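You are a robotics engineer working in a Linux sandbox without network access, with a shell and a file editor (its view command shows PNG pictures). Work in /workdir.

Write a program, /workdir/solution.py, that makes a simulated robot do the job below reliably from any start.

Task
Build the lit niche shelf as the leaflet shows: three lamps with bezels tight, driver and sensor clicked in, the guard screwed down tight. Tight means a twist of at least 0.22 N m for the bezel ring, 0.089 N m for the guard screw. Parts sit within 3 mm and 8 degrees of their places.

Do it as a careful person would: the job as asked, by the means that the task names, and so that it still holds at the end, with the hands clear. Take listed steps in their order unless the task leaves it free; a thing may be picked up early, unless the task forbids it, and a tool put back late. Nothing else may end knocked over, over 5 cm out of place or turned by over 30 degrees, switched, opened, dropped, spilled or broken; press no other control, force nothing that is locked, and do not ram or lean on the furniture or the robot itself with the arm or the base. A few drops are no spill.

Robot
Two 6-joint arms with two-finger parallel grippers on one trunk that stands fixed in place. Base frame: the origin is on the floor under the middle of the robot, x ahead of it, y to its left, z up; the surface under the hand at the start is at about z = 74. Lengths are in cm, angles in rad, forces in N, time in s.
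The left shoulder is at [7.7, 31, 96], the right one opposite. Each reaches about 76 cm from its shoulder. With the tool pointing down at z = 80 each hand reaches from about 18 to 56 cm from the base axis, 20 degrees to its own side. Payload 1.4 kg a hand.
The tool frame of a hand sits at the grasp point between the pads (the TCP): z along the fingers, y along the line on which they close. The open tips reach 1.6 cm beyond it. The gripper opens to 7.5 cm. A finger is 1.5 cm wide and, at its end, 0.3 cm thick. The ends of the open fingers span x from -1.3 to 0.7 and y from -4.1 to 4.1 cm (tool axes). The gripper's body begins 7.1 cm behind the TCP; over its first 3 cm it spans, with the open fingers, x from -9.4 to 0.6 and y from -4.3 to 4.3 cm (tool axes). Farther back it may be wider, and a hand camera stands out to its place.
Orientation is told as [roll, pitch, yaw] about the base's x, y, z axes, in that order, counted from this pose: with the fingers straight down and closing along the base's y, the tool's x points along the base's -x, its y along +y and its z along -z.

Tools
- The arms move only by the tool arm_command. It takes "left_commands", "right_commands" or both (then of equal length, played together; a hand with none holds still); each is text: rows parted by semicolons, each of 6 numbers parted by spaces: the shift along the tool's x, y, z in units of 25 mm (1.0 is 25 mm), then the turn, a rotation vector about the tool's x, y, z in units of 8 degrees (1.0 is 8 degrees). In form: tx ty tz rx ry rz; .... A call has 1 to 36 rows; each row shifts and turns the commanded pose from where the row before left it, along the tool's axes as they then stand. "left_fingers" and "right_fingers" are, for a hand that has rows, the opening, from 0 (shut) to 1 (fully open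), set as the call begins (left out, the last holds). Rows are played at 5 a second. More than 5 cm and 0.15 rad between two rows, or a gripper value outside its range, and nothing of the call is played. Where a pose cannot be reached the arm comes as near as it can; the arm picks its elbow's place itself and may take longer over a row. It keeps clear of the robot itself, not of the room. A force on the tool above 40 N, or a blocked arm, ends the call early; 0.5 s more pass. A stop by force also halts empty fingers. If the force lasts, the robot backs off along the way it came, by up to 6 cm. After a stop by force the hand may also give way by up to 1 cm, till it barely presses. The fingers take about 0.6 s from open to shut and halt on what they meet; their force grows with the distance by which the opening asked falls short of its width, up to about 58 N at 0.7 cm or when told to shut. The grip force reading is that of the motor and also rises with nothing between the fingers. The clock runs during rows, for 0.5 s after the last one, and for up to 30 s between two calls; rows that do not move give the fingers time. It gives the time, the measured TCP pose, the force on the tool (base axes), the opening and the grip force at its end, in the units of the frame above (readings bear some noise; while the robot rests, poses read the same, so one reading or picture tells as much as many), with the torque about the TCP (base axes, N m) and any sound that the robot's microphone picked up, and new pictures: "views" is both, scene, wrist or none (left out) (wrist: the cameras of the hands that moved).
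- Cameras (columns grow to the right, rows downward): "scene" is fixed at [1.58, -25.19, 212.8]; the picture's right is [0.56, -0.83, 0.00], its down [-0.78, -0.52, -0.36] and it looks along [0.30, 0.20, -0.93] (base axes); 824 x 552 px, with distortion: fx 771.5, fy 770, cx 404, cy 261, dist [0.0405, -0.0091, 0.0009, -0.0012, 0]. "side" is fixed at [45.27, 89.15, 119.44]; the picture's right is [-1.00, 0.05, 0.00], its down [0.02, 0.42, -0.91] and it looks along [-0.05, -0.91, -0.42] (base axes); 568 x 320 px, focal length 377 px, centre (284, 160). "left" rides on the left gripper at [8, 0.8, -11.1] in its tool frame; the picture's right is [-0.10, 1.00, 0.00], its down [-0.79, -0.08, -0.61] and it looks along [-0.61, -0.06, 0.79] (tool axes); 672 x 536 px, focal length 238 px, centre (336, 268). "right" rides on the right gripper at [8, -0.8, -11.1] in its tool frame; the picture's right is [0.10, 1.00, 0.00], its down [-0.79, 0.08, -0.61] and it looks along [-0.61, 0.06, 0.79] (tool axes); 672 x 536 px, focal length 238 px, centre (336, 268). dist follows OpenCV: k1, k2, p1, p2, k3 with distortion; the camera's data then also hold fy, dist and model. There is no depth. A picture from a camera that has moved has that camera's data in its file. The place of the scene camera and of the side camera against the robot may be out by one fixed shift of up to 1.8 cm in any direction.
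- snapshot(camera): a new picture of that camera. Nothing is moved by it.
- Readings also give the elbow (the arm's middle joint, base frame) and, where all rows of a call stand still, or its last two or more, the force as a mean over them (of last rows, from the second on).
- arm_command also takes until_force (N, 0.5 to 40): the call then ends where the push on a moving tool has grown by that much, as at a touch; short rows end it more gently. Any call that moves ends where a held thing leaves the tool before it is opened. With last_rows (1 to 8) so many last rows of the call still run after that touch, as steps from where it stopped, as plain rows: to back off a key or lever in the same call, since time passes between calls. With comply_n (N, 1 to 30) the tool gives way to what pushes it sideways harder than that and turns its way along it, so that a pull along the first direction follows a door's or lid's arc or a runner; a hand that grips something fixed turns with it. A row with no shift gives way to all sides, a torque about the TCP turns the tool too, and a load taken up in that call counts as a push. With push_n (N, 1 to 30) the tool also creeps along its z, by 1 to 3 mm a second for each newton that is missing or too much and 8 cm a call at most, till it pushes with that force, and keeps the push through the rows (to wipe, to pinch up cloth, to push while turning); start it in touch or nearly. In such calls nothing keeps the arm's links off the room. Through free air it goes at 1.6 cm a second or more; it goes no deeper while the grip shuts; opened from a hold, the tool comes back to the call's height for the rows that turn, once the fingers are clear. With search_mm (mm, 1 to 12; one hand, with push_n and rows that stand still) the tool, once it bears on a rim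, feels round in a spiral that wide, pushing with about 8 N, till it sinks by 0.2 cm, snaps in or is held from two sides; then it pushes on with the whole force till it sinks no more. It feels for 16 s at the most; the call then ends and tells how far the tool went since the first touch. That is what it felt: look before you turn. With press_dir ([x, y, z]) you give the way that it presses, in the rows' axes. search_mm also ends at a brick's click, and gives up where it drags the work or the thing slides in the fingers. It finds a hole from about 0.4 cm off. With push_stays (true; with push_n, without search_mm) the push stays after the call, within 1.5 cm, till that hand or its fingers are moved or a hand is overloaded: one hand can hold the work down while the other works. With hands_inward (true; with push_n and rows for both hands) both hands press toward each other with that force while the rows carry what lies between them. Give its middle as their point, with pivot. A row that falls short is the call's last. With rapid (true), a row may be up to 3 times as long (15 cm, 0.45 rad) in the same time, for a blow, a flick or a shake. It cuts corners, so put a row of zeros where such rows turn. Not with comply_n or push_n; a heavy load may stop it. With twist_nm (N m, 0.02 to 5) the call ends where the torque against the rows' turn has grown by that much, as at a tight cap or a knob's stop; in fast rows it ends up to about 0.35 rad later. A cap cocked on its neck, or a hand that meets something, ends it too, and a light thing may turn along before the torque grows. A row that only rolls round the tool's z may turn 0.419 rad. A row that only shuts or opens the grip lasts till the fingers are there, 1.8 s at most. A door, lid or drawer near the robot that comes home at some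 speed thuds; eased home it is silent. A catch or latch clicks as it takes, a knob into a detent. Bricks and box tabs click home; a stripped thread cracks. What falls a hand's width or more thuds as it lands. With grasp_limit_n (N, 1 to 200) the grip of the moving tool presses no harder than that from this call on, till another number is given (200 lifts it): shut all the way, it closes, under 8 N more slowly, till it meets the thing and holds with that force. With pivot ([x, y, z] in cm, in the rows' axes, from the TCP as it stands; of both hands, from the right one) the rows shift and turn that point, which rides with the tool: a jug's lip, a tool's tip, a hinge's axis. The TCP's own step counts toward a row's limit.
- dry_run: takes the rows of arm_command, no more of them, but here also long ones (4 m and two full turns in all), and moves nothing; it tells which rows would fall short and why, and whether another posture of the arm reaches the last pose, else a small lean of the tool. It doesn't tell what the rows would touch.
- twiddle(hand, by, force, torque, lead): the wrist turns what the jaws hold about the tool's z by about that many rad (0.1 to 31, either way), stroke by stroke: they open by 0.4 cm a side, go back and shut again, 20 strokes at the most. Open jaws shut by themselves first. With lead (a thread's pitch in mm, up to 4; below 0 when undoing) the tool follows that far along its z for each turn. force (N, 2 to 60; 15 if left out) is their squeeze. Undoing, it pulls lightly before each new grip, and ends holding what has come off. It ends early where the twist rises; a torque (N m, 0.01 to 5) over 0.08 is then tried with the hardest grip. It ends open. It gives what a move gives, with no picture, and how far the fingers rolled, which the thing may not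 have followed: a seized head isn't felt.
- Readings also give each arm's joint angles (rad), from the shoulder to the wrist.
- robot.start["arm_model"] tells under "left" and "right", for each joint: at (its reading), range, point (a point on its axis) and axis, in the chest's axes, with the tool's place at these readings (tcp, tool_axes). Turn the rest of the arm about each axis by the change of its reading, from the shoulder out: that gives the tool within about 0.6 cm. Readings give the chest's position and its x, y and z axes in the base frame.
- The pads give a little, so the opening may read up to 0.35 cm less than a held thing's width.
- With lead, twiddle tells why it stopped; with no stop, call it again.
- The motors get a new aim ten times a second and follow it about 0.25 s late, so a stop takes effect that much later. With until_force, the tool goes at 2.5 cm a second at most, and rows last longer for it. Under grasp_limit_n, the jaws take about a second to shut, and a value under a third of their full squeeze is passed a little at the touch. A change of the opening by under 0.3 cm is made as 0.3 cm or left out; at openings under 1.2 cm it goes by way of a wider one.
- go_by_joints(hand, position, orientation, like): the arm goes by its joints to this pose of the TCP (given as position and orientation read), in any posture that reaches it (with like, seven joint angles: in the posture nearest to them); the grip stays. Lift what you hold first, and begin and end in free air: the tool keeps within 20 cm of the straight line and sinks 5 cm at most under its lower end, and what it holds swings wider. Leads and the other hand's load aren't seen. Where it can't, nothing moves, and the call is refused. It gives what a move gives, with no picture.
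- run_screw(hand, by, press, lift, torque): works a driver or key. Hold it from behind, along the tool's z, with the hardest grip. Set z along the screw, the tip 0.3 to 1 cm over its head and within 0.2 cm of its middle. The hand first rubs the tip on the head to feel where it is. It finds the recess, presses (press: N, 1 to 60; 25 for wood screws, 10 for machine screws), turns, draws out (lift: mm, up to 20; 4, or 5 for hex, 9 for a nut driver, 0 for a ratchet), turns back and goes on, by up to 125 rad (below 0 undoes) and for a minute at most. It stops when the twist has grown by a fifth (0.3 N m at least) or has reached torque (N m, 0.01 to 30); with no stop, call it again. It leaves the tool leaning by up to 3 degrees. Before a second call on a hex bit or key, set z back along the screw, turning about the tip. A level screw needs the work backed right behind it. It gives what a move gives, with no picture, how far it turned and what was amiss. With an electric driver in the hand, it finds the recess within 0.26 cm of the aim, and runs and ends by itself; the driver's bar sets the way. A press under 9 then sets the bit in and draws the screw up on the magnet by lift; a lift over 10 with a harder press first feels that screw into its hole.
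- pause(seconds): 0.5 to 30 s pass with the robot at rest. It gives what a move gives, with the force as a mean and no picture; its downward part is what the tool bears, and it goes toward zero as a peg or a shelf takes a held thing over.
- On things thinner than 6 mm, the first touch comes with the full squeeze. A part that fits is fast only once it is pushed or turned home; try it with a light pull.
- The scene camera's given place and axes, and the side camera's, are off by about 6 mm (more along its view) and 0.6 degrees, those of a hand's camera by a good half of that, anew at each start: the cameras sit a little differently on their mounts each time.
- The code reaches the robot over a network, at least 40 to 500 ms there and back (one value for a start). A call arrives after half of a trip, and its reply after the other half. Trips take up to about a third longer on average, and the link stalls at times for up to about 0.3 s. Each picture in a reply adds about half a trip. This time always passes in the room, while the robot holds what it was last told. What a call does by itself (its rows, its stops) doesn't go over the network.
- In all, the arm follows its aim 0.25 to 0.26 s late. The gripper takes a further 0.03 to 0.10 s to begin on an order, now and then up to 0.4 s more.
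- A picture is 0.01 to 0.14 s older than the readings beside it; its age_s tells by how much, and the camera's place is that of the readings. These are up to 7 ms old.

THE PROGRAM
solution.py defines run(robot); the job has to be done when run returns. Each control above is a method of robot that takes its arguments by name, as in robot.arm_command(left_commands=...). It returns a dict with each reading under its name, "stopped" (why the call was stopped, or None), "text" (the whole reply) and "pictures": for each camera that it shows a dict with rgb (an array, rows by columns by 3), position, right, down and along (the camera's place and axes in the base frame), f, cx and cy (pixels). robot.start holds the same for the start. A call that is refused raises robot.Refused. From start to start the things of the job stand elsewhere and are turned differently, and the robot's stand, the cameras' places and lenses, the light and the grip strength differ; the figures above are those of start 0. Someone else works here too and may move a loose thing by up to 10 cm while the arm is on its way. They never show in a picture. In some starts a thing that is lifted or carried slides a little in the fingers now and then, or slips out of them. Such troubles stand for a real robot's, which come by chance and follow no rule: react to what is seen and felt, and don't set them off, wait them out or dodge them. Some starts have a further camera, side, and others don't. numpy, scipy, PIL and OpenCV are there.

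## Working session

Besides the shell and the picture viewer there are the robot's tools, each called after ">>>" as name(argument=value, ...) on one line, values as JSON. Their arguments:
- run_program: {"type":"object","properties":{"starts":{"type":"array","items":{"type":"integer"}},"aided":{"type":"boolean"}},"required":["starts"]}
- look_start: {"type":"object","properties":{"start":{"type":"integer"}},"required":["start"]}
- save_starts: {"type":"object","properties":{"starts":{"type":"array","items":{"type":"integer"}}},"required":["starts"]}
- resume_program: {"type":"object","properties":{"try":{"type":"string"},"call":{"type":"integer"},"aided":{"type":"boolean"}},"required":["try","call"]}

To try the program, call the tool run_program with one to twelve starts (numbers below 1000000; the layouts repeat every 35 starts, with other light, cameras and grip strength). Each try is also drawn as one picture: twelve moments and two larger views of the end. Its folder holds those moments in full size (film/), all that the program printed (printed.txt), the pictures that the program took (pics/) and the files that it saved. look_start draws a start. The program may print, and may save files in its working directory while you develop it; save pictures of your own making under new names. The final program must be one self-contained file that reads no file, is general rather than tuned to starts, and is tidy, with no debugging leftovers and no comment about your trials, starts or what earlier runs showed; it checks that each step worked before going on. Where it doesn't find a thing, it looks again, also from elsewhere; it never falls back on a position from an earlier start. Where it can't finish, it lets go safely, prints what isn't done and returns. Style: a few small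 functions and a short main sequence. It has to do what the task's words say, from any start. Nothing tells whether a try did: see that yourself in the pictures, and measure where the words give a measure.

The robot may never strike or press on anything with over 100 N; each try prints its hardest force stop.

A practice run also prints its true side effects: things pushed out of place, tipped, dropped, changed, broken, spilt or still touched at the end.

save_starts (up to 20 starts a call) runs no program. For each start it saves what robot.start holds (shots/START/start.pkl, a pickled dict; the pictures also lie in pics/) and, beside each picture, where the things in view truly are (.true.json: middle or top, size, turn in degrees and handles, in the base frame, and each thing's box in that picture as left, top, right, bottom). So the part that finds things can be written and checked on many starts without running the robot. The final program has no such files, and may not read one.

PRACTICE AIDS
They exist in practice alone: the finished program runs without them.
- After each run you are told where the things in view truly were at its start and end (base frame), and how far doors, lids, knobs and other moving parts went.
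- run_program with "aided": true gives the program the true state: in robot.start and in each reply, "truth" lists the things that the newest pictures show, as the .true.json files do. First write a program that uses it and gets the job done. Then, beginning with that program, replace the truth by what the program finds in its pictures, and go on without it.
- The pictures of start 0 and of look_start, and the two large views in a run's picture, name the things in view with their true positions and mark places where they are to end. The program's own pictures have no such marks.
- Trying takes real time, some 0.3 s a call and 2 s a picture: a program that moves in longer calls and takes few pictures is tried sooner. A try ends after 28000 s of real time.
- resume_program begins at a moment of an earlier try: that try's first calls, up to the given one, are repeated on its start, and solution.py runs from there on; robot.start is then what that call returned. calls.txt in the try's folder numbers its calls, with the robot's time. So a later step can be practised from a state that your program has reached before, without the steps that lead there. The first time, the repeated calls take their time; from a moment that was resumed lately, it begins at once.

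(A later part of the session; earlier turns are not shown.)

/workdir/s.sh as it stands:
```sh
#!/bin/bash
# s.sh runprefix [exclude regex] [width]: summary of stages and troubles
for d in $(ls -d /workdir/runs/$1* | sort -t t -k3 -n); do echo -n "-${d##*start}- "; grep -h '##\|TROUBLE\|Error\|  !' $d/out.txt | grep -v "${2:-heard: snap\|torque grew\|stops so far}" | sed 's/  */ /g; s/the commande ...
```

>>> run_program(starts=[22,24,5,31,11,19,20,34,0,7,13,15], aided=true)

```text
start 22: the program ran to its end; ended at 3726 s after 1523 calls; force stops 0; side effects: none; picture: runs/042_start22/film.png
truly, at the start (base frame, cm): niche shelf middle [54.2, 0.5, 75.4], turned -164.0 degrees; lamp housing middle [42.5, 40.0, 76.2], turned -90.0 degrees; light module middle [52.2, 40.0, 76.2], turned -90.0 degrees; diffuser middle [80.1, 27.8, 74.6], turned 149.0 degrees; lamp housing middle [42.5, 31.0, 76.2], turned -90.0 degrees; light module middle [53.3, 27.1, 76.1], turned 114.0 degrees; diffuser middle [62.9, 32.3, 75.5], turned 2.0 degrees; lamp housing middle [42.5, 22.0, 76.2], turned -90.0 degrees; light module middle [54.0, 19.0, 76.1], turned 69.0 degrees; diffuser middle [63.9, 22.6, 75.5], turned -55.0 degrees; driver guard middle [56.1, -27.8, 75.5], turned -90.0 degrees; bezel ring middle [41.9, -22.9, 76.0], turned -157.0 degrees; bezel ring middle [41.0, -31.0, 76.0], turned -90.0 degrees; bezel ring middle [42.4, -44.5, 75.9], turned 121.0 degrees; plug-in driver middle [49.0, -25.8, 76.6], turned -90.0 degrees; touch sensor middle [51.7, -47.9, 75.1], turned -56.0 degrees
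truly, at the end (base frame, cm): niche shelf middle [39.3, 2.5, 75.4], turned 105.0 degrees; lamp housing middle [40.3, 12.7, 76.7], turned 105.0 degrees; light module middle [40.9, 12.8, 77.7], turned -75.0 degrees; diffuser middle [40.9, 12.8, 78.6], turned 92.0 degrees; lamp housing middle [45.3, -5.9, 76.7], turned 105.0 degrees; light module middle [45.9, -5.7, 77.7], turned -75.0 degrees; diffuser middle [43.3, 3.6, 78.6], turned -29.0 degrees; lamp housing middle [42.7, 3.4, 76.7], turned 105.0 degrees; light module middle [43.3, 3.6, 77.7], turned 105.0 degrees; diffuser middle [45.8, -5.8, 78.6], turned -83.0 degrees; driver guard middle [35.5, -1.9, 77.4], turned -76.0 degrees; bezel ring middle [45.9, -5.7, 78.3], turned -145.0 degrees; bezel ring middle [43.4, 3.6, 78.3], turned 176.0 degrees; bezel ring middle [40.9, 12.8, 78.3], turned -94.0 degrees; plug-in driver middle [35.5, -1.9, 76.2], turned 105.0 degrees; touch sensor middle [31.9, 11.7, 76.7], turned 92.0 degrees

start 24: the program ran to its end; ended at 3227 s after 1394 calls; force stops 0; side effects: none; picture: runs/042_start24/film.png
truly, at the start (base frame, cm): niche shelf middle [54.1, 13.1, 75.4], turned 165.0 degrees; lamp housing middle [42.5, 50.0, 76.2], turned -90.0 degrees; light module middle [54.0, 55.3, 75.3], turned 89.0 degrees; diffuser middle [76.1, 46.8, 74.6], turned 143.0 degrees; lamp housing middle [42.5, 41.0, 76.2], turned -90.0 degrees; light module middle [58.7, 29.9, 76.1], turned -169.0 degrees; diffuser middle [58.0, 39.7, 75.5], turned -33.0 degrees; lamp housing middle [42.5, 32.0, 76.2], turned -90.0 degrees; light module middle [52.2, 32.0, 76.2], turned -90.0 degrees; diffuser middle [71.2, 37.9, 74.6], turned -89.0 degrees; driver guard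 middle [65.6, -4.1, 74.6], turned -179.0 degrees; bezel ring middle [49.8, -4.4, 75.1], turned 35.0 degrees; bezel ring middle [41.0, -21.0, 76.0], turned -90.0 degrees; bezel ring middle [42.5, -28.6, 76.0], turned 13.0 degrees; plug-in driver middle [49.0, -15.8, 76.6], turned -90.0 degrees; touch sensor middle [48.6, -31.4, 76.0], turned 159.0 degrees
truly, at the end (base frame, cm): niche shelf middle [40.2, 13.7, 75.4], turned 127.0 degrees; lamp housing middle [48.8, 8.1, 76.7], turned 125.0 degrees; light module middle [37.9, 23.9, 77.7], turned -56.0 degrees; diffuser middle [37.9, 23.9, 78.6], turned 102.0 degrees; lamp housing middle [43.1, 15.8, 76.7], turned 125.0 degrees; light module middle [49.3, 8.5, 77.7], turned 124.0 degrees; diffuser middle [43.7, 16.1, 78.6], turned 157.0 degrees; lamp housing middle [37.4, 23.5, 76.7], turned 125.0 degrees; light module middle [43.6, 16.1, 77.7], turned -55.0 degrees; diffuser middle [49.4, 8.4, 78.6], turned -131.0 degrees; driver guard middle [38.2, 8.2, 77.4], turned -53.0 degrees; bezel ring middle [49.3, 8.4, 78.3], turned 83.0 degrees; bezel ring middle [43.6, 16.1, 78.3], turned 153.0 degrees; bezel ring middle [37.9, 23.9, 78.3], turned 61.0 degrees; plug-in driver middle [38.3, 8.3, 76.2], turned 127.0 degrees; touch sensor middle [29.9, 19.5, 76.7], turned -76.0 degrees

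start 5: the program ran to its end; ended at 3259 s after 1411 calls; force stops 3, the hardest at 41 N; side effects: none; picture: runs/042_start5/film.png
truly, at the start (base frame, cm): niche shelf middle [58.1, -3.7, 75.4], turned -171.0 degrees; lamp housing middle [40.8, 39.7, 76.2], turned -86.0 degrees; light module middle [55.2, 43.3, 76.1], turned 122.0 degrees; diffuser middle [75.5, 28.8, 74.6], turned -18.0 degrees; lamp housing middle [41.4, 30.7, 76.2], turned -86.0 degrees; light module middle [51.2, 31.4, 76.2], turned -86.0 degrees; diffuser middle [59.1, 32.0, 75.5], turned -86.0 degrees; lamp housing middle [42.1, 21.8, 76.2], turned -86.0 degrees; light module middle [51.8, 22.5, 76.2], turned -86.0 degrees; diffuser middle [66.2, 17.4, 74.6], turned -51.0 degrees; driver guard middle [56.3, -27.7, 75.5], turned -90.0 degrees; bezel ring middle [41.1, -22.0, 76.0], turned -90.0 degrees; bezel ring middle [41.2, -31.0, 76.0], turned -90.0 degrees; bezel ring middle [36.5, -44.0, 75.7], turned 21.0 degrees; plug-in driver middle [49.1, -25.7, 76.6], turned -90.0 degrees; touch sensor middle [47.8, -42.1, 76.0], turned 51.0 degrees
truly, at the end (base frame, cm): niche shelf middle [34.3, -3.3, 75.4], turned 104.0 degrees; lamp housing middle [35.4, 6.9, 76.7], turned 104.0 degrees; light module middle [36.0, 7.1, 77.7], turned -77.0 degrees; diffuser middle [38.4, -2.4, 78.6], turned -78.0 degrees; lamp housing middle [37.7, -2.5, 76.7], turned 103.0 degrees; light module middle [38.4, -2.3, 77.7], turned -77.0 degrees; diffuser middle [36.0, 7.0, 78.6], turned -117.0 degrees; lamp housing middle [40.1, -11.8, 76.7], turned 104.0 degrees; light module middle [40.7, -11.6, 77.7], turned -77.0 degrees; diffuser middle [40.7, -11.6, 78.6], turned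 -72.0 degrees; driver guard middle [30.5, -7.5, 77.4], turned -76.0 degrees; bezel ring middle [40.7, -11.6, 78.3], turned 159.0 degrees; bezel ring middle [38.4, -2.4, 78.3], turned 175.0 degrees; bezel ring middle [36.0, 7.0, 78.3], turned -163.0 degrees; plug-in driver middle [30.4, -7.6, 76.2], turned 104.0 degrees; touch sensor middle [27.0, 6.0, 76.7], turned 154.0 degrees

start 31: the program ran to its end; ended at 3631 s after 1609 calls; force stops 1, the hardest at 40 N; side effects: niche screw1 is still touched; picture: runs/042_start31/film.png
truly, at the start (base frame, cm): niche shelf middle [52.3, 4.7, 75.4], turned -173.0 degrees; lamp housing middle [30.0, 50.3, 75.7], turned 51.0 degrees; light module middle [47.8, 49.3, 75.5], turned -123.0 degrees; diffuser middle [74.4, 35.4, 74.6], turned -43.0 degrees; lamp housing middle [37.5, 36.0, 76.2], turned -90.0 degrees; light module middle [50.9, 38.0, 76.1], turned -94.0 degrees; diffuser middle [59.5, 35.3, 75.5], turned -35.0 degrees; lamp housing middle [37.5, 27.0, 76.2], turned -90.0 degrees; light module middle [47.2, 27.0, 76.2], turned -90.0 degrees; diffuser middle [59.7, 21.5, 75.1], turned 123.0 degrees; driver guard middle [51.1, -22.8, 75.5], turned -90.0 degrees; bezel ring middle [36.0, -17.0, 76.0], turned -90.0 degrees; bezel ring middle [36.0, -26.0, 76.0], turned -90.0 degrees; bezel ring middle [32.5, -38.6, 75.7], turned 15.0 degrees; plug-in driver middle [44.0, -20.8, 76.6], turned -90.0 degrees; touch sensor middle [48.8, -36.9, 76.0], turned -168.0 degrees
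truly, at the end (base frame, cm): niche shelf middle [34.1, 4.9, 75.4], turned 89.0 degrees; lamp housing middle [37.8, 14.4, 76.7], turned 89.0 degrees; light module middle [38.5, 14.4, 77.7], turned 88.0 degrees; diffuser middle [38.3, 4.7, 78.6], turned -121.0 degrees; lamp housing middle [37.6, 4.8, 76.7], turned 88.0 degrees; light module middle [38.3, 4.7, 77.7], turned 88.0 degrees; diffuser middle [38.5, 14.4, 78.6], turned 129.0 degrees; lamp housing middle [37.5, -4.8, 76.7], turned 88.0 degrees; light module middle [38.2, -4.8, 77.7], turned -93.0 degrees; diffuser middle [38.2, -4.8, 78.6], turned 94.0 degrees; driver guard middle [29.3, 1.8, 77.4], turned -91.0 degrees; bezel ring middle [38.2, -4.8, 78.3], turned 158.0 degrees; bezel ring middle [38.3, 4.7, 78.3], turned 173.0 degrees; bezel ring middle [38.4, 14.4, 78.3], turned -177.0 degrees; plug-in driver middle [29.3, 1.7, 76.2], turned 89.0 degrees; touch sensor middle [29.4, 15.7, 76.7], turned -62.0 degrees

start 11: the program ran to its end; ended at 3095 s after 1284 calls; force stops 1, the hardest at 40 N; side effects: none; picture: runs/042_start11/film.png
truly, at the start (base frame, cm): niche shelf middle [56.2, 0.5, 75.4], turned 28.0 degrees; lamp housing middle [42.9, 39.4, 76.2], turned -90.0 degrees; light module middle [52.7, 39.4, 76.2], turned -90.0 degrees; diffuser middle [65.1, 38.9, 75.5], turned -89.0 degrees; lamp housing middle [43.0, 30.4, 76.2], turned -90.0 degrees; light module middle [52.7, 30.4, 76.2], turned -90.0 degrees; diffuser middle [60.7, 30.4, 75.5], turned -90.0 degrees; lamp housing middle [43.0, 21.4, 76.2], turned -90.0 degrees; light module middle [52.7, 21.4, 76.2], turned -90.0 degrees; diffuser middle [63.5, 23.4, 75.5], turned -67.0 degrees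; driver guard middle [56.8, -24.3, 75.5], turned 89.0 degrees; bezel ring middle [41.4, -21.1, 76.0], turned -93.0 degrees; bezel ring middle [42.3, -29.9, 76.0], turned 91.0 degrees; bezel ring middle [40.2, -43.5, 75.9], turned 36.0 degrees; plug-in driver middle [49.2, -25.3, 76.6], turned -93.0 degrees; touch sensor middle [49.6, -42.5, 76.0], turned 3.0 degrees
truly, at the end (base frame, cm): niche shelf middle [36.1, 8.7, 75.4], turned -162.0 degrees; lamp housing middle [34.9, 12.1, 76.7], turned -161.0 degrees; light module middle [25.6, 9.7, 77.7], turned 19.0 degrees; diffuser middle [25.6, 9.6, 78.6], turned 138.0 degrees; lamp housing middle [44.1, 15.1, 76.7], turned -162.0 degrees; light module middle [34.7, 12.7, 77.7], turned 18.0 degrees; diffuser middle [34.6, 12.8, 78.6], turned -16.0 degrees; lamp housing middle [25.8, 9.1, 76.7], turned -161.0 degrees; light module middle [43.9, 15.7, 77.7], turned 18.0 degrees; diffuser middle [43.8, 15.7, 78.6], turned -4.0 degrees; driver guard middle [40.6, 5.2, 77.4], turned 18.0 degrees; bezel ring middle [34.7, 12.7, 78.3], turned 13.0 degrees; bezel ring middle [43.9, 15.7, 78.3], turned -148.0 degrees; bezel ring middle [25.6, 9.7, 78.3], turned -80.0 degrees; plug-in driver middle [40.6, 5.1, 76.2], turned -162.0 degrees; touch sensor middle [27.3, 0.8, 76.7], turned -10.0 degrees

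start 19: the program ran to its end; ended at 4200 s after 1709 calls; force stops 4, the hardest at 41 N; side effects: niche lens0 on the floor; niche guard is still touched; niche screw0 is still touched; picture: runs/042_start19/film.png
truly, at the start (base frame, cm): niche shelf middle [52.5, 0.0, 75.4], turned -156.0 degrees; lamp housing middle [42.0, 37.9, 76.2], turned -90.0 degrees; light module middle [50.9, 39.0, 76.2], turned -30.0 degrees; diffuser middle [59.7, 37.9, 75.5], turned -90.0 degrees; lamp housing middle [42.0, 28.9, 76.2], turned -90.0 degrees; light module middle [51.2, 26.3, 76.2], turned 70.0 degrees; diffuser middle [64.1, 30.4, 75.5], turned 141.0 degrees; lamp housing middle [41.9, 19.9, 76.2], turned -90.0 degrees; light module middle [49.2, 19.7, 76.1], turned -162.0 degrees; diffuser middle [71.2, 19.6, 74.6], turned 140.0 degrees; driver guard middle [56.1, -27.8, 75.5], turned -90.0 degrees; bezel ring middle [41.0, -22.0, 76.0], turned -90.0 degrees; bezel ring middle [41.0, -31.0, 76.0], turned -90.0 degrees; bezel ring middle [36.9, -39.1, 76.0], turned -57.0 degrees; plug-in driver middle [49.0, -25.8, 76.6], turned -90.0 degrees; touch sensor middle [50.0, -34.6, 76.0], turned -52.0 degrees
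truly, at the end (base frame, cm): niche shelf middle [43.5, 0.1, 75.4], turned 115.0 degrees; lamp housing middle [50.7, -7.0, 76.7], turned 115.0 degrees; light module middle [43.2, 10.6, 77.7], turned -65.0 degrees; diffuser middle [-3.2, 48.2, 0.6], turned 42.0 degrees; lamp housing middle [46.6, 1.7, 76.7], turned 116.0 degrees; light module middle [47.2, 2.0, 77.7], turned 116.0 degrees; diffuser middle [47.2, 2.0, 78.6], turned 126.0 degrees; lamp housing middle [42.6, 10.4, 76.7], turned 115.0 degrees; light module middle [51.3, -6.7, 77.7], turned 115.0 degrees; diffuser middle [51.2, -6.8, 78.6], turned 167.0 degrees; driver guard middle [40.5, -4.8, 77.4], turned 115.0 degrees; bezel ring middle [51.3, -6.8, 78.3], turned -67.0 degrees; bezel ring middle [47.2, 1.9, 78.3], turned -53.0 degrees; bezel ring middle [37.0, -38.7, 76.0], turned -57.0 degrees; plug-in driver middle [40.4, -4.8, 76.2], turned 115.0 degrees; touch sensor middle [34.6, 7.9, 76.7], turned 63.0 degrees
EXC

start 20: the program ran to its end; ended at 2835 s after 1251 calls; force stops 0; side effects: none; picture: runs/042_start20/film.png
truly, at the start (base frame, cm): niche shelf middle [48.5, 9.6, 75.4], turned 0.0 degrees; lamp housing middle [30.9, 52.6, 76.0], turned -45.0 degrees; light module middle [46.1, 55.5, 75.2], turned 136.0 degrees; diffuser middle [59.7, 51.2, 75.5], turned -170.0 degrees; lamp housing middle [37.5, 41.0, 76.2], turned -90.0 degrees; light module middle [46.7, 37.6, 76.1], turned -7.0 degrees; diffuser middle [55.2, 41.0, 75.5], turned -90.0 degrees; lamp housing middle [37.5, 32.0, 76.2], turned -90.0 degrees; light module middle [50.8, 25.0, 75.2], turned 125.0 degrees; diffuser middle [71.8, 35.6, 74.6], turned -143.0 degrees; driver guard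 middle [52.1, -22.9, 75.5], turned 86.0 degrees; bezel ring middle [36.2, -5.0, 75.1], turned -163.0 degrees; bezel ring middle [36.0, -21.0, 76.0], turned -90.0 degrees; bezel ring middle [33.2, -32.5, 75.9], turned 15.0 degrees; plug-in driver middle [44.0, -15.8, 76.6], turned -90.0 degrees; touch sensor middle [57.1, -38.0, 75.1], turned -102.0 degrees
truly, at the end (base frame, cm): niche shelf middle [33.2, 9.5, 75.4], turned 92.0 degrees; lamp housing middle [36.4, 19.3, 76.7], turned 93.0 degrees; light module middle [37.1, 19.3, 77.7], turned 94.0 degrees; diffuser middle [37.1, 19.3, 78.6], turned -138.0 degrees; lamp housing middle [36.8, 9.6, 76.7], turned 91.0 degrees; light module middle [37.8, 0.1, 77.7], turned -89.0 degrees; diffuser middle [37.5, 9.7, 78.6], turned -162.0 degrees; lamp housing middle [37.1, 0.0, 76.7], turned 92.0 degrees; light module middle [37.5, 9.7, 77.7], turned 92.0 degrees; diffuser middle [37.8, 0.1, 78.6], turned 52.0 degrees; driver guard middle [28.6, 6.2, 77.4], turned 92.0 degrees; bezel ring middle [37.7, 0.1, 78.3], turned 51.0 degrees; bezel ring middle [37.4, 9.6, 78.3], turned 164.0 degrees; bezel ring middle [37.1, 19.3, 78.3], turned -176.0 degrees; plug-in driver middle [28.5, 6.2, 76.2], turned 92.0 degrees; touch sensor middle [28.1, 20.2, 76.7], turned 148.0 degrees

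start 34: the program ran to its end; ended at 4098 s after 1707 calls; force stops 1, the hardest at 40 N; side effects: niche led1 on the floor; niche bezel2 on the floor; picture: runs/042_start34/film.png
truly, at the start (base frame, cm): niche shelf middle [56.2, -4.0, 75.4], turned -15.0 degrees; lamp housing middle [42.7, 40.6, 76.2], turned -91.0 degrees; light module middle [52.7, 37.4, 76.1], turned -101.0 degrees; diffuser middle [66.0, 42.1, 75.3], turned 89.0 degrees; lamp housing middle [42.5, 31.6, 76.2], turned -91.0 degrees; light module middle [40.7, 14.3, 75.2], turned -83.0 degrees; diffuser middle [60.3, 31.3, 75.5], turned -91.0 degrees; lamp housing middle [42.4, 22.6, 76.2], turned -91.0 degrees; light module middle [52.9, 24.8, 76.2], turned 57.0 degrees; diffuser middle [66.2, 17.9, 75.1], turned 67.0 degrees; driver guard middle [56.1, -27.8, 75.5], turned -90.0 degrees; bezel ring middle [41.0, -22.0, 76.0], turned -90.0 degrees; bezel ring middle [41.0, -31.0, 76.0], turned -90.0 degrees; bezel ring middle [49.6, -44.4, 75.9], turned 17.0 degrees; plug-in driver middle [49.0, -25.8, 76.6], turned -90.0 degrees; touch sensor middle [58.5, -43.2, 76.0], turned -59.0 degrees
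truly, at the end (base frame, cm):

start 0: the program ran to its end; ended at 4200 s after 1728 calls; force stops 0; side effects: none; picture: runs/042_start0/film.png
truly, at the start (base frame, cm): niche shelf middle [49.8, -0.9, 75.4], turned -8.0 degrees; lamp housing middle [37.5, 40.0, 76.2], turned -90.0 degrees; light module middle [47.8, 38.8, 76.2], turned 115.0 degrees; diffuser middle [61.2, 41.1, 75.3], turned -63.0 degrees; lamp housing middle [37.5, 31.0, 76.2], turned -90.0 degrees; light module middle [48.3, 15.4, 75.2], turned 24.0 degrees; diffuser middle [59.3, 31.1, 75.5], turned 105.0 degrees; lamp housing middle [37.5, 22.0, 76.2], turned -90.0 degrees; light module middle [47.2, 22.0, 76.2], turned -90.0 degrees; diffuser middle [60.9, 17.5, 75.1], turned -72.0 degrees; driver guard middle [51.6, -27.6, 75.5], turned -93.0 degrees; bezel ring middle [37.7, -22.4, 76.0], turned 82.0 degrees; bezel ring middle [36.3, -30.0, 76.0], turned -93.0 degrees; bezel ring middle [32.5, -43.3, 75.7], turned -165.0 degrees; plug-in driver middle [44.6, -25.2, 76.6], turned -93.0 degrees; touch sensor middle [50.3, -47.8, 75.1], turned 146.0 degrees
truly, at the end (base frame, cm): niche shelf middle [33.7, 0.3, 75.4], turned 91.0 degrees; lamp housing middle [37.0, 10.0, 76.7], turned 92.0 degrees; light module middle [37.6, 10.1, 77.7], turned 92.0 degrees; diffuser middle [37.6, 10.1, 78.6], turned -58.0 degrees; lamp housing middle [37.3, 0.3, 76.7], turned 90.0 degrees; light module middle [38.1, -9.1, 77.7], turned 92.0 degrees; diffuser middle [38.0, 0.3, 78.6], turned 45.0 degrees; lamp housing middle [37.5, -9.2, 76.7], turned 92.0 degrees; light module middle [37.9, 0.3, 77.7], turned -90.0 degrees; diffuser middle [38.2, -9.1, 78.6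], turned -97.0 degrees; driver guard middle [28.9, -3.1, 77.4], turned -89.0 degrees; bezel ring middle [38.1, -9.2, 78.3], turned -8.0 degrees; bezel ring middle [37.9, 0.3, 78.3], turned -171.0 degrees; bezel ring middle [37.7, 10.0, 78.3], turned -5.0 degrees; plug-in driver middle [29.0, -3.0, 76.2], turned 91.0 degrees; touch sensor middle [35.0, -27.0, 75.9], turned 49.0 degrees
EXC

start 7: the program ran to its end; ended at 3386 s after 1456 calls; force stops 0; side effects: none; picture: runs/042_start7/film.png
truly, at the start (base frame, cm): niche shelf middle [44.6, 12.7, 75.4], turned 10.0 degrees; lamp housing middle [36.5, 48.3, 76.2], turned -88.0 degrees; light module middle [46.2, 48.7, 76.2], turned -88.0 degrees; diffuser middle [58.1, 49.9, 75.5], turned -122.0 degrees; lamp housing middle [36.8, 39.4, 76.2], turned -88.0 degrees; light module middle [46.5, 39.7, 76.2], turned -88.0 degrees; diffuser middle [54.5, 39.9, 75.5], turned -88.0 degrees; lamp housing middle [37.1, 30.4, 76.2], turned -88.0 degrees; light module middle [45.8, 26.8, 75.8], turned 179.0 degrees; diffuser middle [66.6, 34.4, 74.6], turned 46.0 degrees; driver guard middle [51.1, -17.8, 75.5], turned -90.0 degrees; bezel ring middle [36.0, -12.0, 76.0], turned -90.0 degrees; bezel ring middle [36.5, -22.4, 76.0], turned -90.0 degrees; bezel ring middle [34.2, -31.5, 76.0], turned 80.0 degrees; plug-in driver middle [44.0, -15.8, 76.6], turned -90.0 degrees; touch sensor middle [44.8, -38.5, 75.1], turned 165.0 degrees
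truly, at the end (base frame, cm): niche shelf middle [33.5, 8.8, 75.4], turned 92.0 degrees; lamp housing middle [36.7, 18.5, 76.7], turned 91.0 degrees; light module middle [37.7, 8.9, 77.7], turned 92.0 degrees; diffuser middle [37.3, 18.4, 78.6], turned -1.0 degrees; lamp housing middle [37.0, 8.9, 76.7], turned 92.0 degrees; light module middle [38.0, -0.6, 77.7], turned 92.0 degrees; diffuser middle [37.8, 9.0, 78.6], turned 32.0 degrees; lamp housing middle [37.4, -0.7, 76.7], turned 93.0 degrees; light module middle [37.3, 18.5, 77.7], turned -89.0 degrees; diffuser middle [38.0, -0.5, 78.6], turned 179.0 degrees; driver guard middle [28.7, 5.4, 77.4], turned -88.0 degrees; bezel ring middle [37.7, 8.9, 78.3], turned 133.0 degrees; bezel ring middle [38.0, -0.6, 78.3], turned -165.0 degrees; bezel ring middle [37.3, 18.5, 78.3], turned 75.0 degrees; plug-in driver middle [28.8, 5.4, 76.2], turned 92.0 degrees; touch sensor middle [28.3, 19.4, 76.7], turned -115.0 degrees

start 13: the program ran to its end; ended at 2850 s after 1092 calls; force stops 0; side effects: none; picture: runs/042_start13/film.png
truly, at the start (base frame, cm): niche shelf middle [41.2, 2.7, 75.4], turned -160.0 degrees; lamp housing middle [32.5, 45.0, 76.2], turned -90.0 degrees; light module middle [40.9, 49.2, 75.5], turned 75.0 degrees; diffuser middle [50.2, 45.0, 75.5], turned -90.0 degrees; lamp housing middle [32.5, 36.0, 76.2], turned -90.0 degrees; light module middle [40.6, 33.2, 76.1], turned -147.0 degrees; diffuser middle [52.2, 35.6, 75.5], turned -9.0 degrees; lamp housing middle [32.5, 27.0, 76.2], turned -90.0 degrees; light module middle [42.2, 27.0, 76.2], turned -90.0 degrees; diffuser middle [64.4, 30.9, 74.6], turned -92.0 degrees; driver guard middle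 [46.1, -22.8, 75.5], turned -90.0 degrees; bezel ring middle [31.0, -17.0, 76.0], turned -90.0 degrees; bezel ring middle [31.0, -26.0, 76.0], turned -90.0 degrees; bezel ring middle [27.6, -35.2, 76.0], turned -13.0 degrees; plug-in driver middle [38.4, -24.2, 76.6], turned -107.0 degrees; touch sensor middle [25.6, -24.2, 75.1], turned -6.0 degrees
truly, at the end (base frame, cm): niche shelf middle [31.8, 4.6, 75.4], turned 87.0 degrees; lamp housing middle [35.8, 14.0, 76.7], turned 86.0 degrees; light module middle [40.9, 49.2, 75.5], turned 75.0 degrees; diffuser middle [50.2, 45.0, 75.5], turned -90.0 degrees; lamp housing middle [35.3, 4.4, 76.7], turned 86.0 degrees; light module middle [35.5, -5.2, 77.7], turned -95.0 degrees; diffuser middle [36.0, 4.4, 78.6], turned 94.0 degrees; lamp housing middle [34.8, -5.2, 76.7], turned 86.0 degrees; light module middle [36.0, 4.3, 77.7], turned -94.0 degrees; diffuser middle [35.5, -5.2, 78.6], turned -155.0 degrees; driver guard middle [26.8, 1.6, 77.4], turned -93.0 degrees; bezel ring middle [36.0, 4.3, 78.3], turned 177.0 degrees; bezel ring middle [30.8, -25.9, 76.0], turned -90.0 degrees; bezel ring middle [35.5, -5.3, 78.3], turned -1.0 degrees; plug-in driver middle [26.8, 1.6, 76.2], turned 87.0 degrees; touch sensor middle [27.5, 15.6, 76.7], turned 143.0 degrees

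start 15: the program ran to its end; ended at 4115 s after 1755 calls; force stops 0; side effects: none; picture: runs/042_start15/film.png
truly, at the start (base frame, cm): niche shelf middle [52.6, -4.4, 75.4], turned 7.0 degrees; lamp housing middle [31.4, 43.1, 76.0], turned -56.0 degrees; light module middle [46.3, 42.9, 76.1], turned -144.0 degrees; diffuser middle [55.7, 40.3, 75.5], turned -93.0 degrees; lamp housing middle [37.5, 32.2, 76.2], turned -93.0 degrees; light module middle [36.7, 23.3, 76.1], turned 176.0 degrees; diffuser middle [57.4, 33.1, 75.5], turned -111.0 degrees; lamp housing middle [60.6, 13.2, 75.3], turned 145.0 degrees; light module middle [43.2, 23.8, 76.1], turned -130.0 degrees; diffuser middle [70.1, 25.8, 74.6], turned -75.0 degrees; driver guard middle [51.1, -27.8, 75.5], turned -90.0 degrees; bezel ring middle [36.0, -22.0, 76.0], turned -90.0 degrees; bezel ring middle [36.0, -31.0, 76.0], turned -90.0 degrees; bezel ring middle [36.0, -40.0, 76.0], turned -90.0 degrees; plug-in driver middle [44.0, -25.8, 76.6], turned -90.0 degrees; touch sensor middle [41.9, -40.5, 76.0], turned -176.0 degrees
truly, at the end (base frame, cm): niche shelf middle [33.4, 2.1, 75.4], turned 92.0 degrees; lamp housing middle [36.5, 11.8, 76.7], turned 92.0 degrees; light module middle [37.1, 11.8, 77.7], turned 92.0 degrees; diffuser middle [37.1, 11.8, 78.6], turned -167.0 degrees; lamp housing middle [36.9, 2.2, 76.7], turned 91.0 degrees; light module middle [37.5, 2.2, 77.7], turned 91.0 degrees; diffuser middle [37.6, 2.2, 78.6], turned 9.0 degrees; lamp housing middle [37.3, -7.4, 76.7], turned 91.0 degrees; light module middle [38.0, -7.4, 77.7], turned -90.0 degrees; diffuser middle [38.0, -7.3, 78.6], turned 123.0 degrees; driver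 guard middle [28.7, -1.3, 77.4], turned -88.0 degrees; bezel ring middle [37.1, 11.9, 78.3], turned -107.0 degrees; bezel ring middle [37.9, -7.4, 78.3], turned -79.0 degrees; bezel ring middle [37.6, 2.2, 78.3], turned -64.0 degrees; plug-in driver middle [28.7, -1.3, 76.2], turned 92.0 degrees; touch sensor middle [28.1, 12.7, 76.7], turned -69.0 degrees
```

```bash
cd /workdir && cp -r src src_042 && ./s.sh 042 "heard: snap\|stops so far" 125
```

```text
-0- shelf:97 housing0:71 housing1:72 housing2:69 module0:70 module1:59 module2:58 diffuser0:66 diffuser1:61 diffuser2:108 ring0:59 fix:174 ring1:62 fix:189 ring2:67 fix:188 
 771 TROUBLE no loose touch sensor is in sight
 859 TROUBLE no loose touch sensor is in sight
 941 TROUBLE no loose touch sensor is in sight
1027 TROUBLE no loose touch sensor is in sight
1033 sensor0 FAILED no loose touch sensor is in sight
driver0:62 fix:37 guard0:71 
1122 TROUBLE the fingers did not get the guard screw
1141 TROUBLE the fingers met something beside the guard screw
1221 ! 2920.6 right [' the held thing left the tool; ']
1221 TROUBLE the right arm was stopped:  the held thing left the tool; 
1234 TROUBLE the guard screw is not where it was
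1240 screw0 FAILED the guard screw is not where it was
1305 TROUBLE the fingers met something beside the guard screw
1396 TROUBLE the fingers did not get the guard screw
1458 TROUBLE the guard screw is not where it was
 try: persist(rig, step, *a, **k); say('##', name, 'OK', round(now(rig) - t)); return True
 if reply.get('time_s', 0) > LIMIT[0]: raise KeyError('time limit')
KeyError: 'time limit'
-5- shelf:83 housing0:66 housing1:68 housing2:67 module0:62 module1:149 module2:68 diffuser0:61 diffuser1:147 
 330 TROUBLE the diffuser has moved in the fingers
diffuser2:116 ring0:57 fix:171 
 500 ! 1190.3 right [' the held thing left the tool; ']
 500 TROUBLE the right arm was stopped:  the held thing left the tool; 
ring1:95 fix:176 ring2:65 fix:177 sensor0:62 fix:33 driver0:67 fix:24 guard0:64 screw0:142 
 981 ! 2241.0 left [' the force on the tool passed its limit at 40 N (the readings are from after the stop); ']
 981 TROUBLE the left arm was stopped:  the force on the tool passed its limit at 40 N (the readings are from after the stop)
1062 ! 2438.8 left [' the force on the tool passed its limit at 41 N (the readings are from after the stop); ']
1062 TROUBLE the left arm was stopped:  the force on the tool passed its limit at 41 N (the readings are from after the stop)
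1091 TROUBLE the shelf is not where it was
1170 ! 2703.8 left [' the force on the tool passed its limit at 40 N (the readings are from after the stop); ']
1170 TROUBLE the left arm was stopped:  the force on the tool passed its limit at 40 N (the readings are from after the stop)
1181 screw1 FAILED the left arm was stopped:  the force on the tool passed its limit at 40 N (the readings are from after 
fix:528 
-7- shelf:94 housing0:61 
 90 ! 231.8 left [' the held thing left the tool; ']
 90 TROUBLE the left arm was stopped:  the held thing left the tool; 
housing1:98 housing2:64 module0:63 module1:74 module2:62 diffuser0:96 diffuser1:64 
 311 TROUBLE the diffuser has moved in the fingers
diffuser2:109 ring0:57 fix:166 ring1:68 fix:175 ring2:62 fix:172 sensor0:195 fix:25 driver0:66 fix:30 
 858 ! 1880.5 right [' the held thing left the tool; ']
 858 TROUBLE the right arm was stopped:  the held thing left the tool; 
guard0:105 
 927 TROUBLE the fingers met something beside the guard screw
 974 TROUBLE the guard screw has moved in the fingers
screw0:298 
1092 TROUBLE the guard screw does not go in
1167 TROUBLE the guard screw does not go in
1243 TROUBLE the guard screw does not go in
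1315 TROUBLE the guard screw does not go in
1326 screw1 FAILED the guard screw does not go in
fix:373 
-11- shelf:97 housing0:70 
 91 ! 253.3 left [' the held thing left the tool; ']
 91 TROUBLE the left arm was stopped:  the held thing left the tool; 
housing1:112 housing2:70 module0:70 module1:60 module2:61 diffuser0:62 diffuser1:65 
 293 TROUBLE the diffuser has moved in the fingers
diffuser2:117 ring0:62 fix:178 ring1:58 fix:181 ring2:67 fix:188 sensor0:77 fix:33 driver0:64 fix:24 guard0:70 
 859 TROUBLE the fingers met something beside the guard screw
screw0:369 screw1:225 
1052 ! 2515.5 right [' the force on the tool passed its limit at 40 N (the readings are from after the stop); ']
fix:466 
1237 TROUBLE the fingers did not get the guard screw
1266 TROUBLE the fingers did not get the guard screw
1278 TROUBLE the fingers did not get the guard screw
1284 fix FAILED the fingers did not get the guard screw
-13- shelf:88 
 62 ! 174.1 left [' the held thing left the tool; ']
 62 TROUBLE the left arm was stopped:  the held thing left the tool; 
housing0:114 housing1:76 housing2:76 module0:58 module1:67 
 223 TROUBLE no loose light module is in sight
 255 TROUBLE no loose light module is in sight
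 287 TROUBLE no loose light module is in sight
 319 TROUBLE no loose light module is in sight
 325 module2 FAILED no loose light module is in sight
diffuser0:62 diffuser1:71 ring0:92 fix:194 ring1:65 fix:205 sensor0:147 fix:39 driver0:76 fix:37 guard0:76 screw0:142 
 828 TROUBLE the fingers met something beside the guard screw
 871 TROUBLE the fingers met something beside the guard screw
 890 TROUBLE the fingers met something beside the guard screw
 954 TROUBLE the fingers met something beside the guard screw
 960 screw1 FAILED the fingers met something beside the guard screw
fix:394 
-15- shelf:93 housing0:61 housing1:60 housing2:64 module0:51 module1:55 module2:90 diffuser0:111 diffuser1:66 diffuser2:59 ring0:56 fix:164 ring1:58 fix:171 ring2:59 fix:172 sensor0:61 fix:27 driver0:59 fix:28 guard0:88 
 843 TROUBLE the fingers did not get the guard screw
screw0:249 
1065 TROUBLE the fingers met something beside the guard screw
1166 TROUBLE the guard screw does not sit right
1394 TROUBLE no loose guard screw is in sight
1600 TROUBLE no loose guard screw is in sight
1606 screw1 FAILED no loose guard screw is in sight
1612 TROUBLE the fingers did not get the guard screw
fix:383 
-19- shelf:86 housing0:67 housing1:73 housing2:67 module0:68 module1:65 module2:62 diffuser0:156 diffuser1:66 
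 338 TROUBLE the diffuser has moved in the fingers
 340 TROUBLE in recovery there is no place for the diffuser
 342 TROUBLE in recovery there is no place for the diffuser
 344 TROUBLE in recovery there is no place for the diffuser
 356 ! 949.9 left ['heard: thud']
 387 TROUBLE no loose diffuser is in sight
 444 TROUBLE no loose diffuser is in sight
 492 TROUBLE no loose diffuser is in sight
 498 diffuser2 FAILED no loose diffuser is in sight
ring0:47 fix:182 ring1:58 fix:183 sensor0:68 
 778 TROUBLE the touch sensor does not sit right
 798 ! 1914.5 left [' the force on the tool passed its limit at 41 N (the readings are from after the stop); ']
 798 TROUBLE the left arm was stopped:  the force on the tool passed its limit at 41 N (the readings are from after the stop)
 819 ! 1953.9 left [' the force on the tool passed its limit at 41 N (the readings are from after the stop); ']
 819 TROUBLE the left arm was stopped:  the force on the tool passed its limit at 41 N (the readings are from after the stop)
 825 fix FAILED the left arm was stopped:  the force on the tool passed its limit at 41 N (the readings are from after the
driver0:60 fix:22 guard0:69 
 906 TROUBLE the fingers did not get the guard screw
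 938 TROUBLE the fingers did not get the guard screw
 964 TROUBLE the fingers did not get the guard screw
screw0:383 
1087 TROUBLE the fingers did not get the guard screw
1120 TROUBLE the fingers did not get the guard screw
1301 TROUBLE the guard screw is not where it was
screw1:1007 
1472 ! 3634.6 right [' the force on the tool passed its limit at 40 N (the readings are from after the stop); ']
1510 ! 3716.3 right [' the force on the tool passed its limit at 40 N (the readings are from after the stop); ']
fix:532 
1672 TROUBLE the fingers did not get the guard screw
 try: persist(rig, step, *a, **k); say('##', name, 'OK', round(now(rig) - t)); return True
 if reply.get('time_s', 0) > LIMIT[0]: raise KeyError('time limit')
KeyError: 'time limit'
-20- shelf:144 housing0:64 housing1:58 housing2:62 module0:55 module1:78 module2:59 diffuser0:108 diffuser1:60 diffuser2:57 ring0:77 fix:167 ring1:77 fix:174 ring2:75 fix:172 
 720 ! 1578.9 right ['the right forearm leant on something, up to 7 N']
 721 ! 1580.0 right ['the right forearm leant on something, up to 7 N']
 732 TROUBLE the touch sensor is not where it was
sensor0:157 fix:33 driver0:58 fix:38 guard0:79 
 885 TROUBLE the fingers did not get the guard screw
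 903 TROUBLE the fingers met something beside the guard screw
 923 TROUBLE the fingers did not get the guard screw
 955 TROUBLE the fingers did not get the guard screw
 961 screw0 FAILED the fingers did not get the guard screw
1014 TROUBLE the guard screw does not sit right
1081 TROUBLE the fingers met something beside the guard screw
1144 TROUBLE the fingers met something beside the guard screw
1245 TROUBLE the guard screw does not sit right
1251 screw1 FAILED the guard screw does not sit right
-22- shelf:83 housing0:65 housing1:60 housing2:61 module0:65 module1:86 module2:111 diffuser0:61 diffuser1:57 diffuser2:176 ring0:58 fix:166 ring1:59 fix:174 ring2:63 fix:178 
 734 TROUBLE the touch sensor is not where it was
sensor0:194 fix:33 driver0:60 fix:29 guard0:67 screw0:88 
1017 TROUBLE the fingers met something beside the guard screw
1101 TROUBLE the fingers met something beside the guard screw
screw1:788 fix:468 
1401 TROUBLE the shelf is not where it was
fix:424 
-24- shelf:126 housing0:59 housing1:67 housing2:59 
 182 TROUBLE the light module does not sit right
module0:177 module1:56 module2:70 diffuser0:100 diffuser1:65 diffuser2:176 ring0:58 fix:176 ring1:64 fix:172 ring2:61 fix:171 sensor0:84 fix:32 driver0:68 fix:33 guard0:62 
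 906 TROUBLE the fingers did not get the guard screw
screw0:244 screw1:225 fix:364 
1367 TROUBLE the shelf is not where it was
1387 TROUBLE no hand can turn there
1393 TROUBLE no hand can turn there
1394 fix FAILED no hand can turn there
-31- shelf:76 housing0:64 housing1:66 housing2:54 module0:61 module1:60 
 227 TROUBLE no loose light module is in sight
 273 TROUBLE no loose light module is in sight
 313 TROUBLE no loose light module is in sight
module2:491 diffuser0:84 diffuser1:105 diffuser2:56 ring0:51 fix:156 ring1:58 fix:165 ring2:127 fix:167 sensor0:122 fix:28 driver0:60 fix:30 guard0:53 screw0:74 
1094 ! 2381.7 right ['heard: thud']
1095 ! 2382.8 right ['heard: thud']
1096 TROUBLE the guard screw does not sit right
1122 ! 2439.8 left [' the force on the tool passed its limit at 40 N (the readings are from after the stop); ']
1122 TROUBLE the left arm was stopped:  the force on the tool passed its limit at 40 N (the readings are from after the stop)
1364 TROUBLE no loose guard screw is in sight
1458 TROUBLE no hand reaches far enough
1464 screw1 FAILED no hand reaches far enough
fix:398 
-34- shelf:135 housing0:70 housing1:71 housing2:60 
 163 ! 406.6 left ['heard: thud, thud']
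 163 TROUBLE the fingers did not get the light module
module0:95 module1:62 
 257 TROUBLE no loose light module is in sight
 295 TROUBLE no loose light module is in sight
 335 TROUBLE no loose light module is in sight
 375 TROUBLE no loose light module is in sight
 381 module2 FAILED no loose light module is in sight
diffuser0:93 
 473 ! 1157.3 left [' the force on the tool passed its limit at 40 N (the readings are from after the stop); ']
 473 TROUBLE the left arm was stopped:  the force on the tool passed its limit at 40 N (the readings are from after the stop)
diffuser1:208 ring0:59 fix:160 
 654 TROUBLE the bezel ring is not where it was
 715 TROUBLE the bezel ring does not go in
 785 TROUBLE the bezel ring does not go in
 848 TROUBLE the bezel ring does not go in
 850 TROUBLE in recovery there is no place for the bezel ring
 852 TROUBLE in recovery there is no place for the bezel ring
 854 TROUBLE in recovery there is no place for the bezel ring
 854 ring1 FAILED the bezel ring does not go in
 857 ! 2043.6 right ['heard: thud, thud']
sensor0:57 fix:31 driver0:58 fix:32 guard0:61 
1027 TROUBLE the fingers did not get the guard screw
1046 TROUBLE the fingers met something beside the guard screw
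1064 TROUBLE the fingers met something beside the guard screw
1146 TROUBLE the fingers did not get the guard screw
1152 screw0 FAILED the fingers did not get the guard screw
1318 TROUBLE the guard screw does not go in
1375 TROUBLE the guard screw does not sit right
1449 TROUBLE the fingers did not get the guard screw
screw1:1034 fix:331 
```

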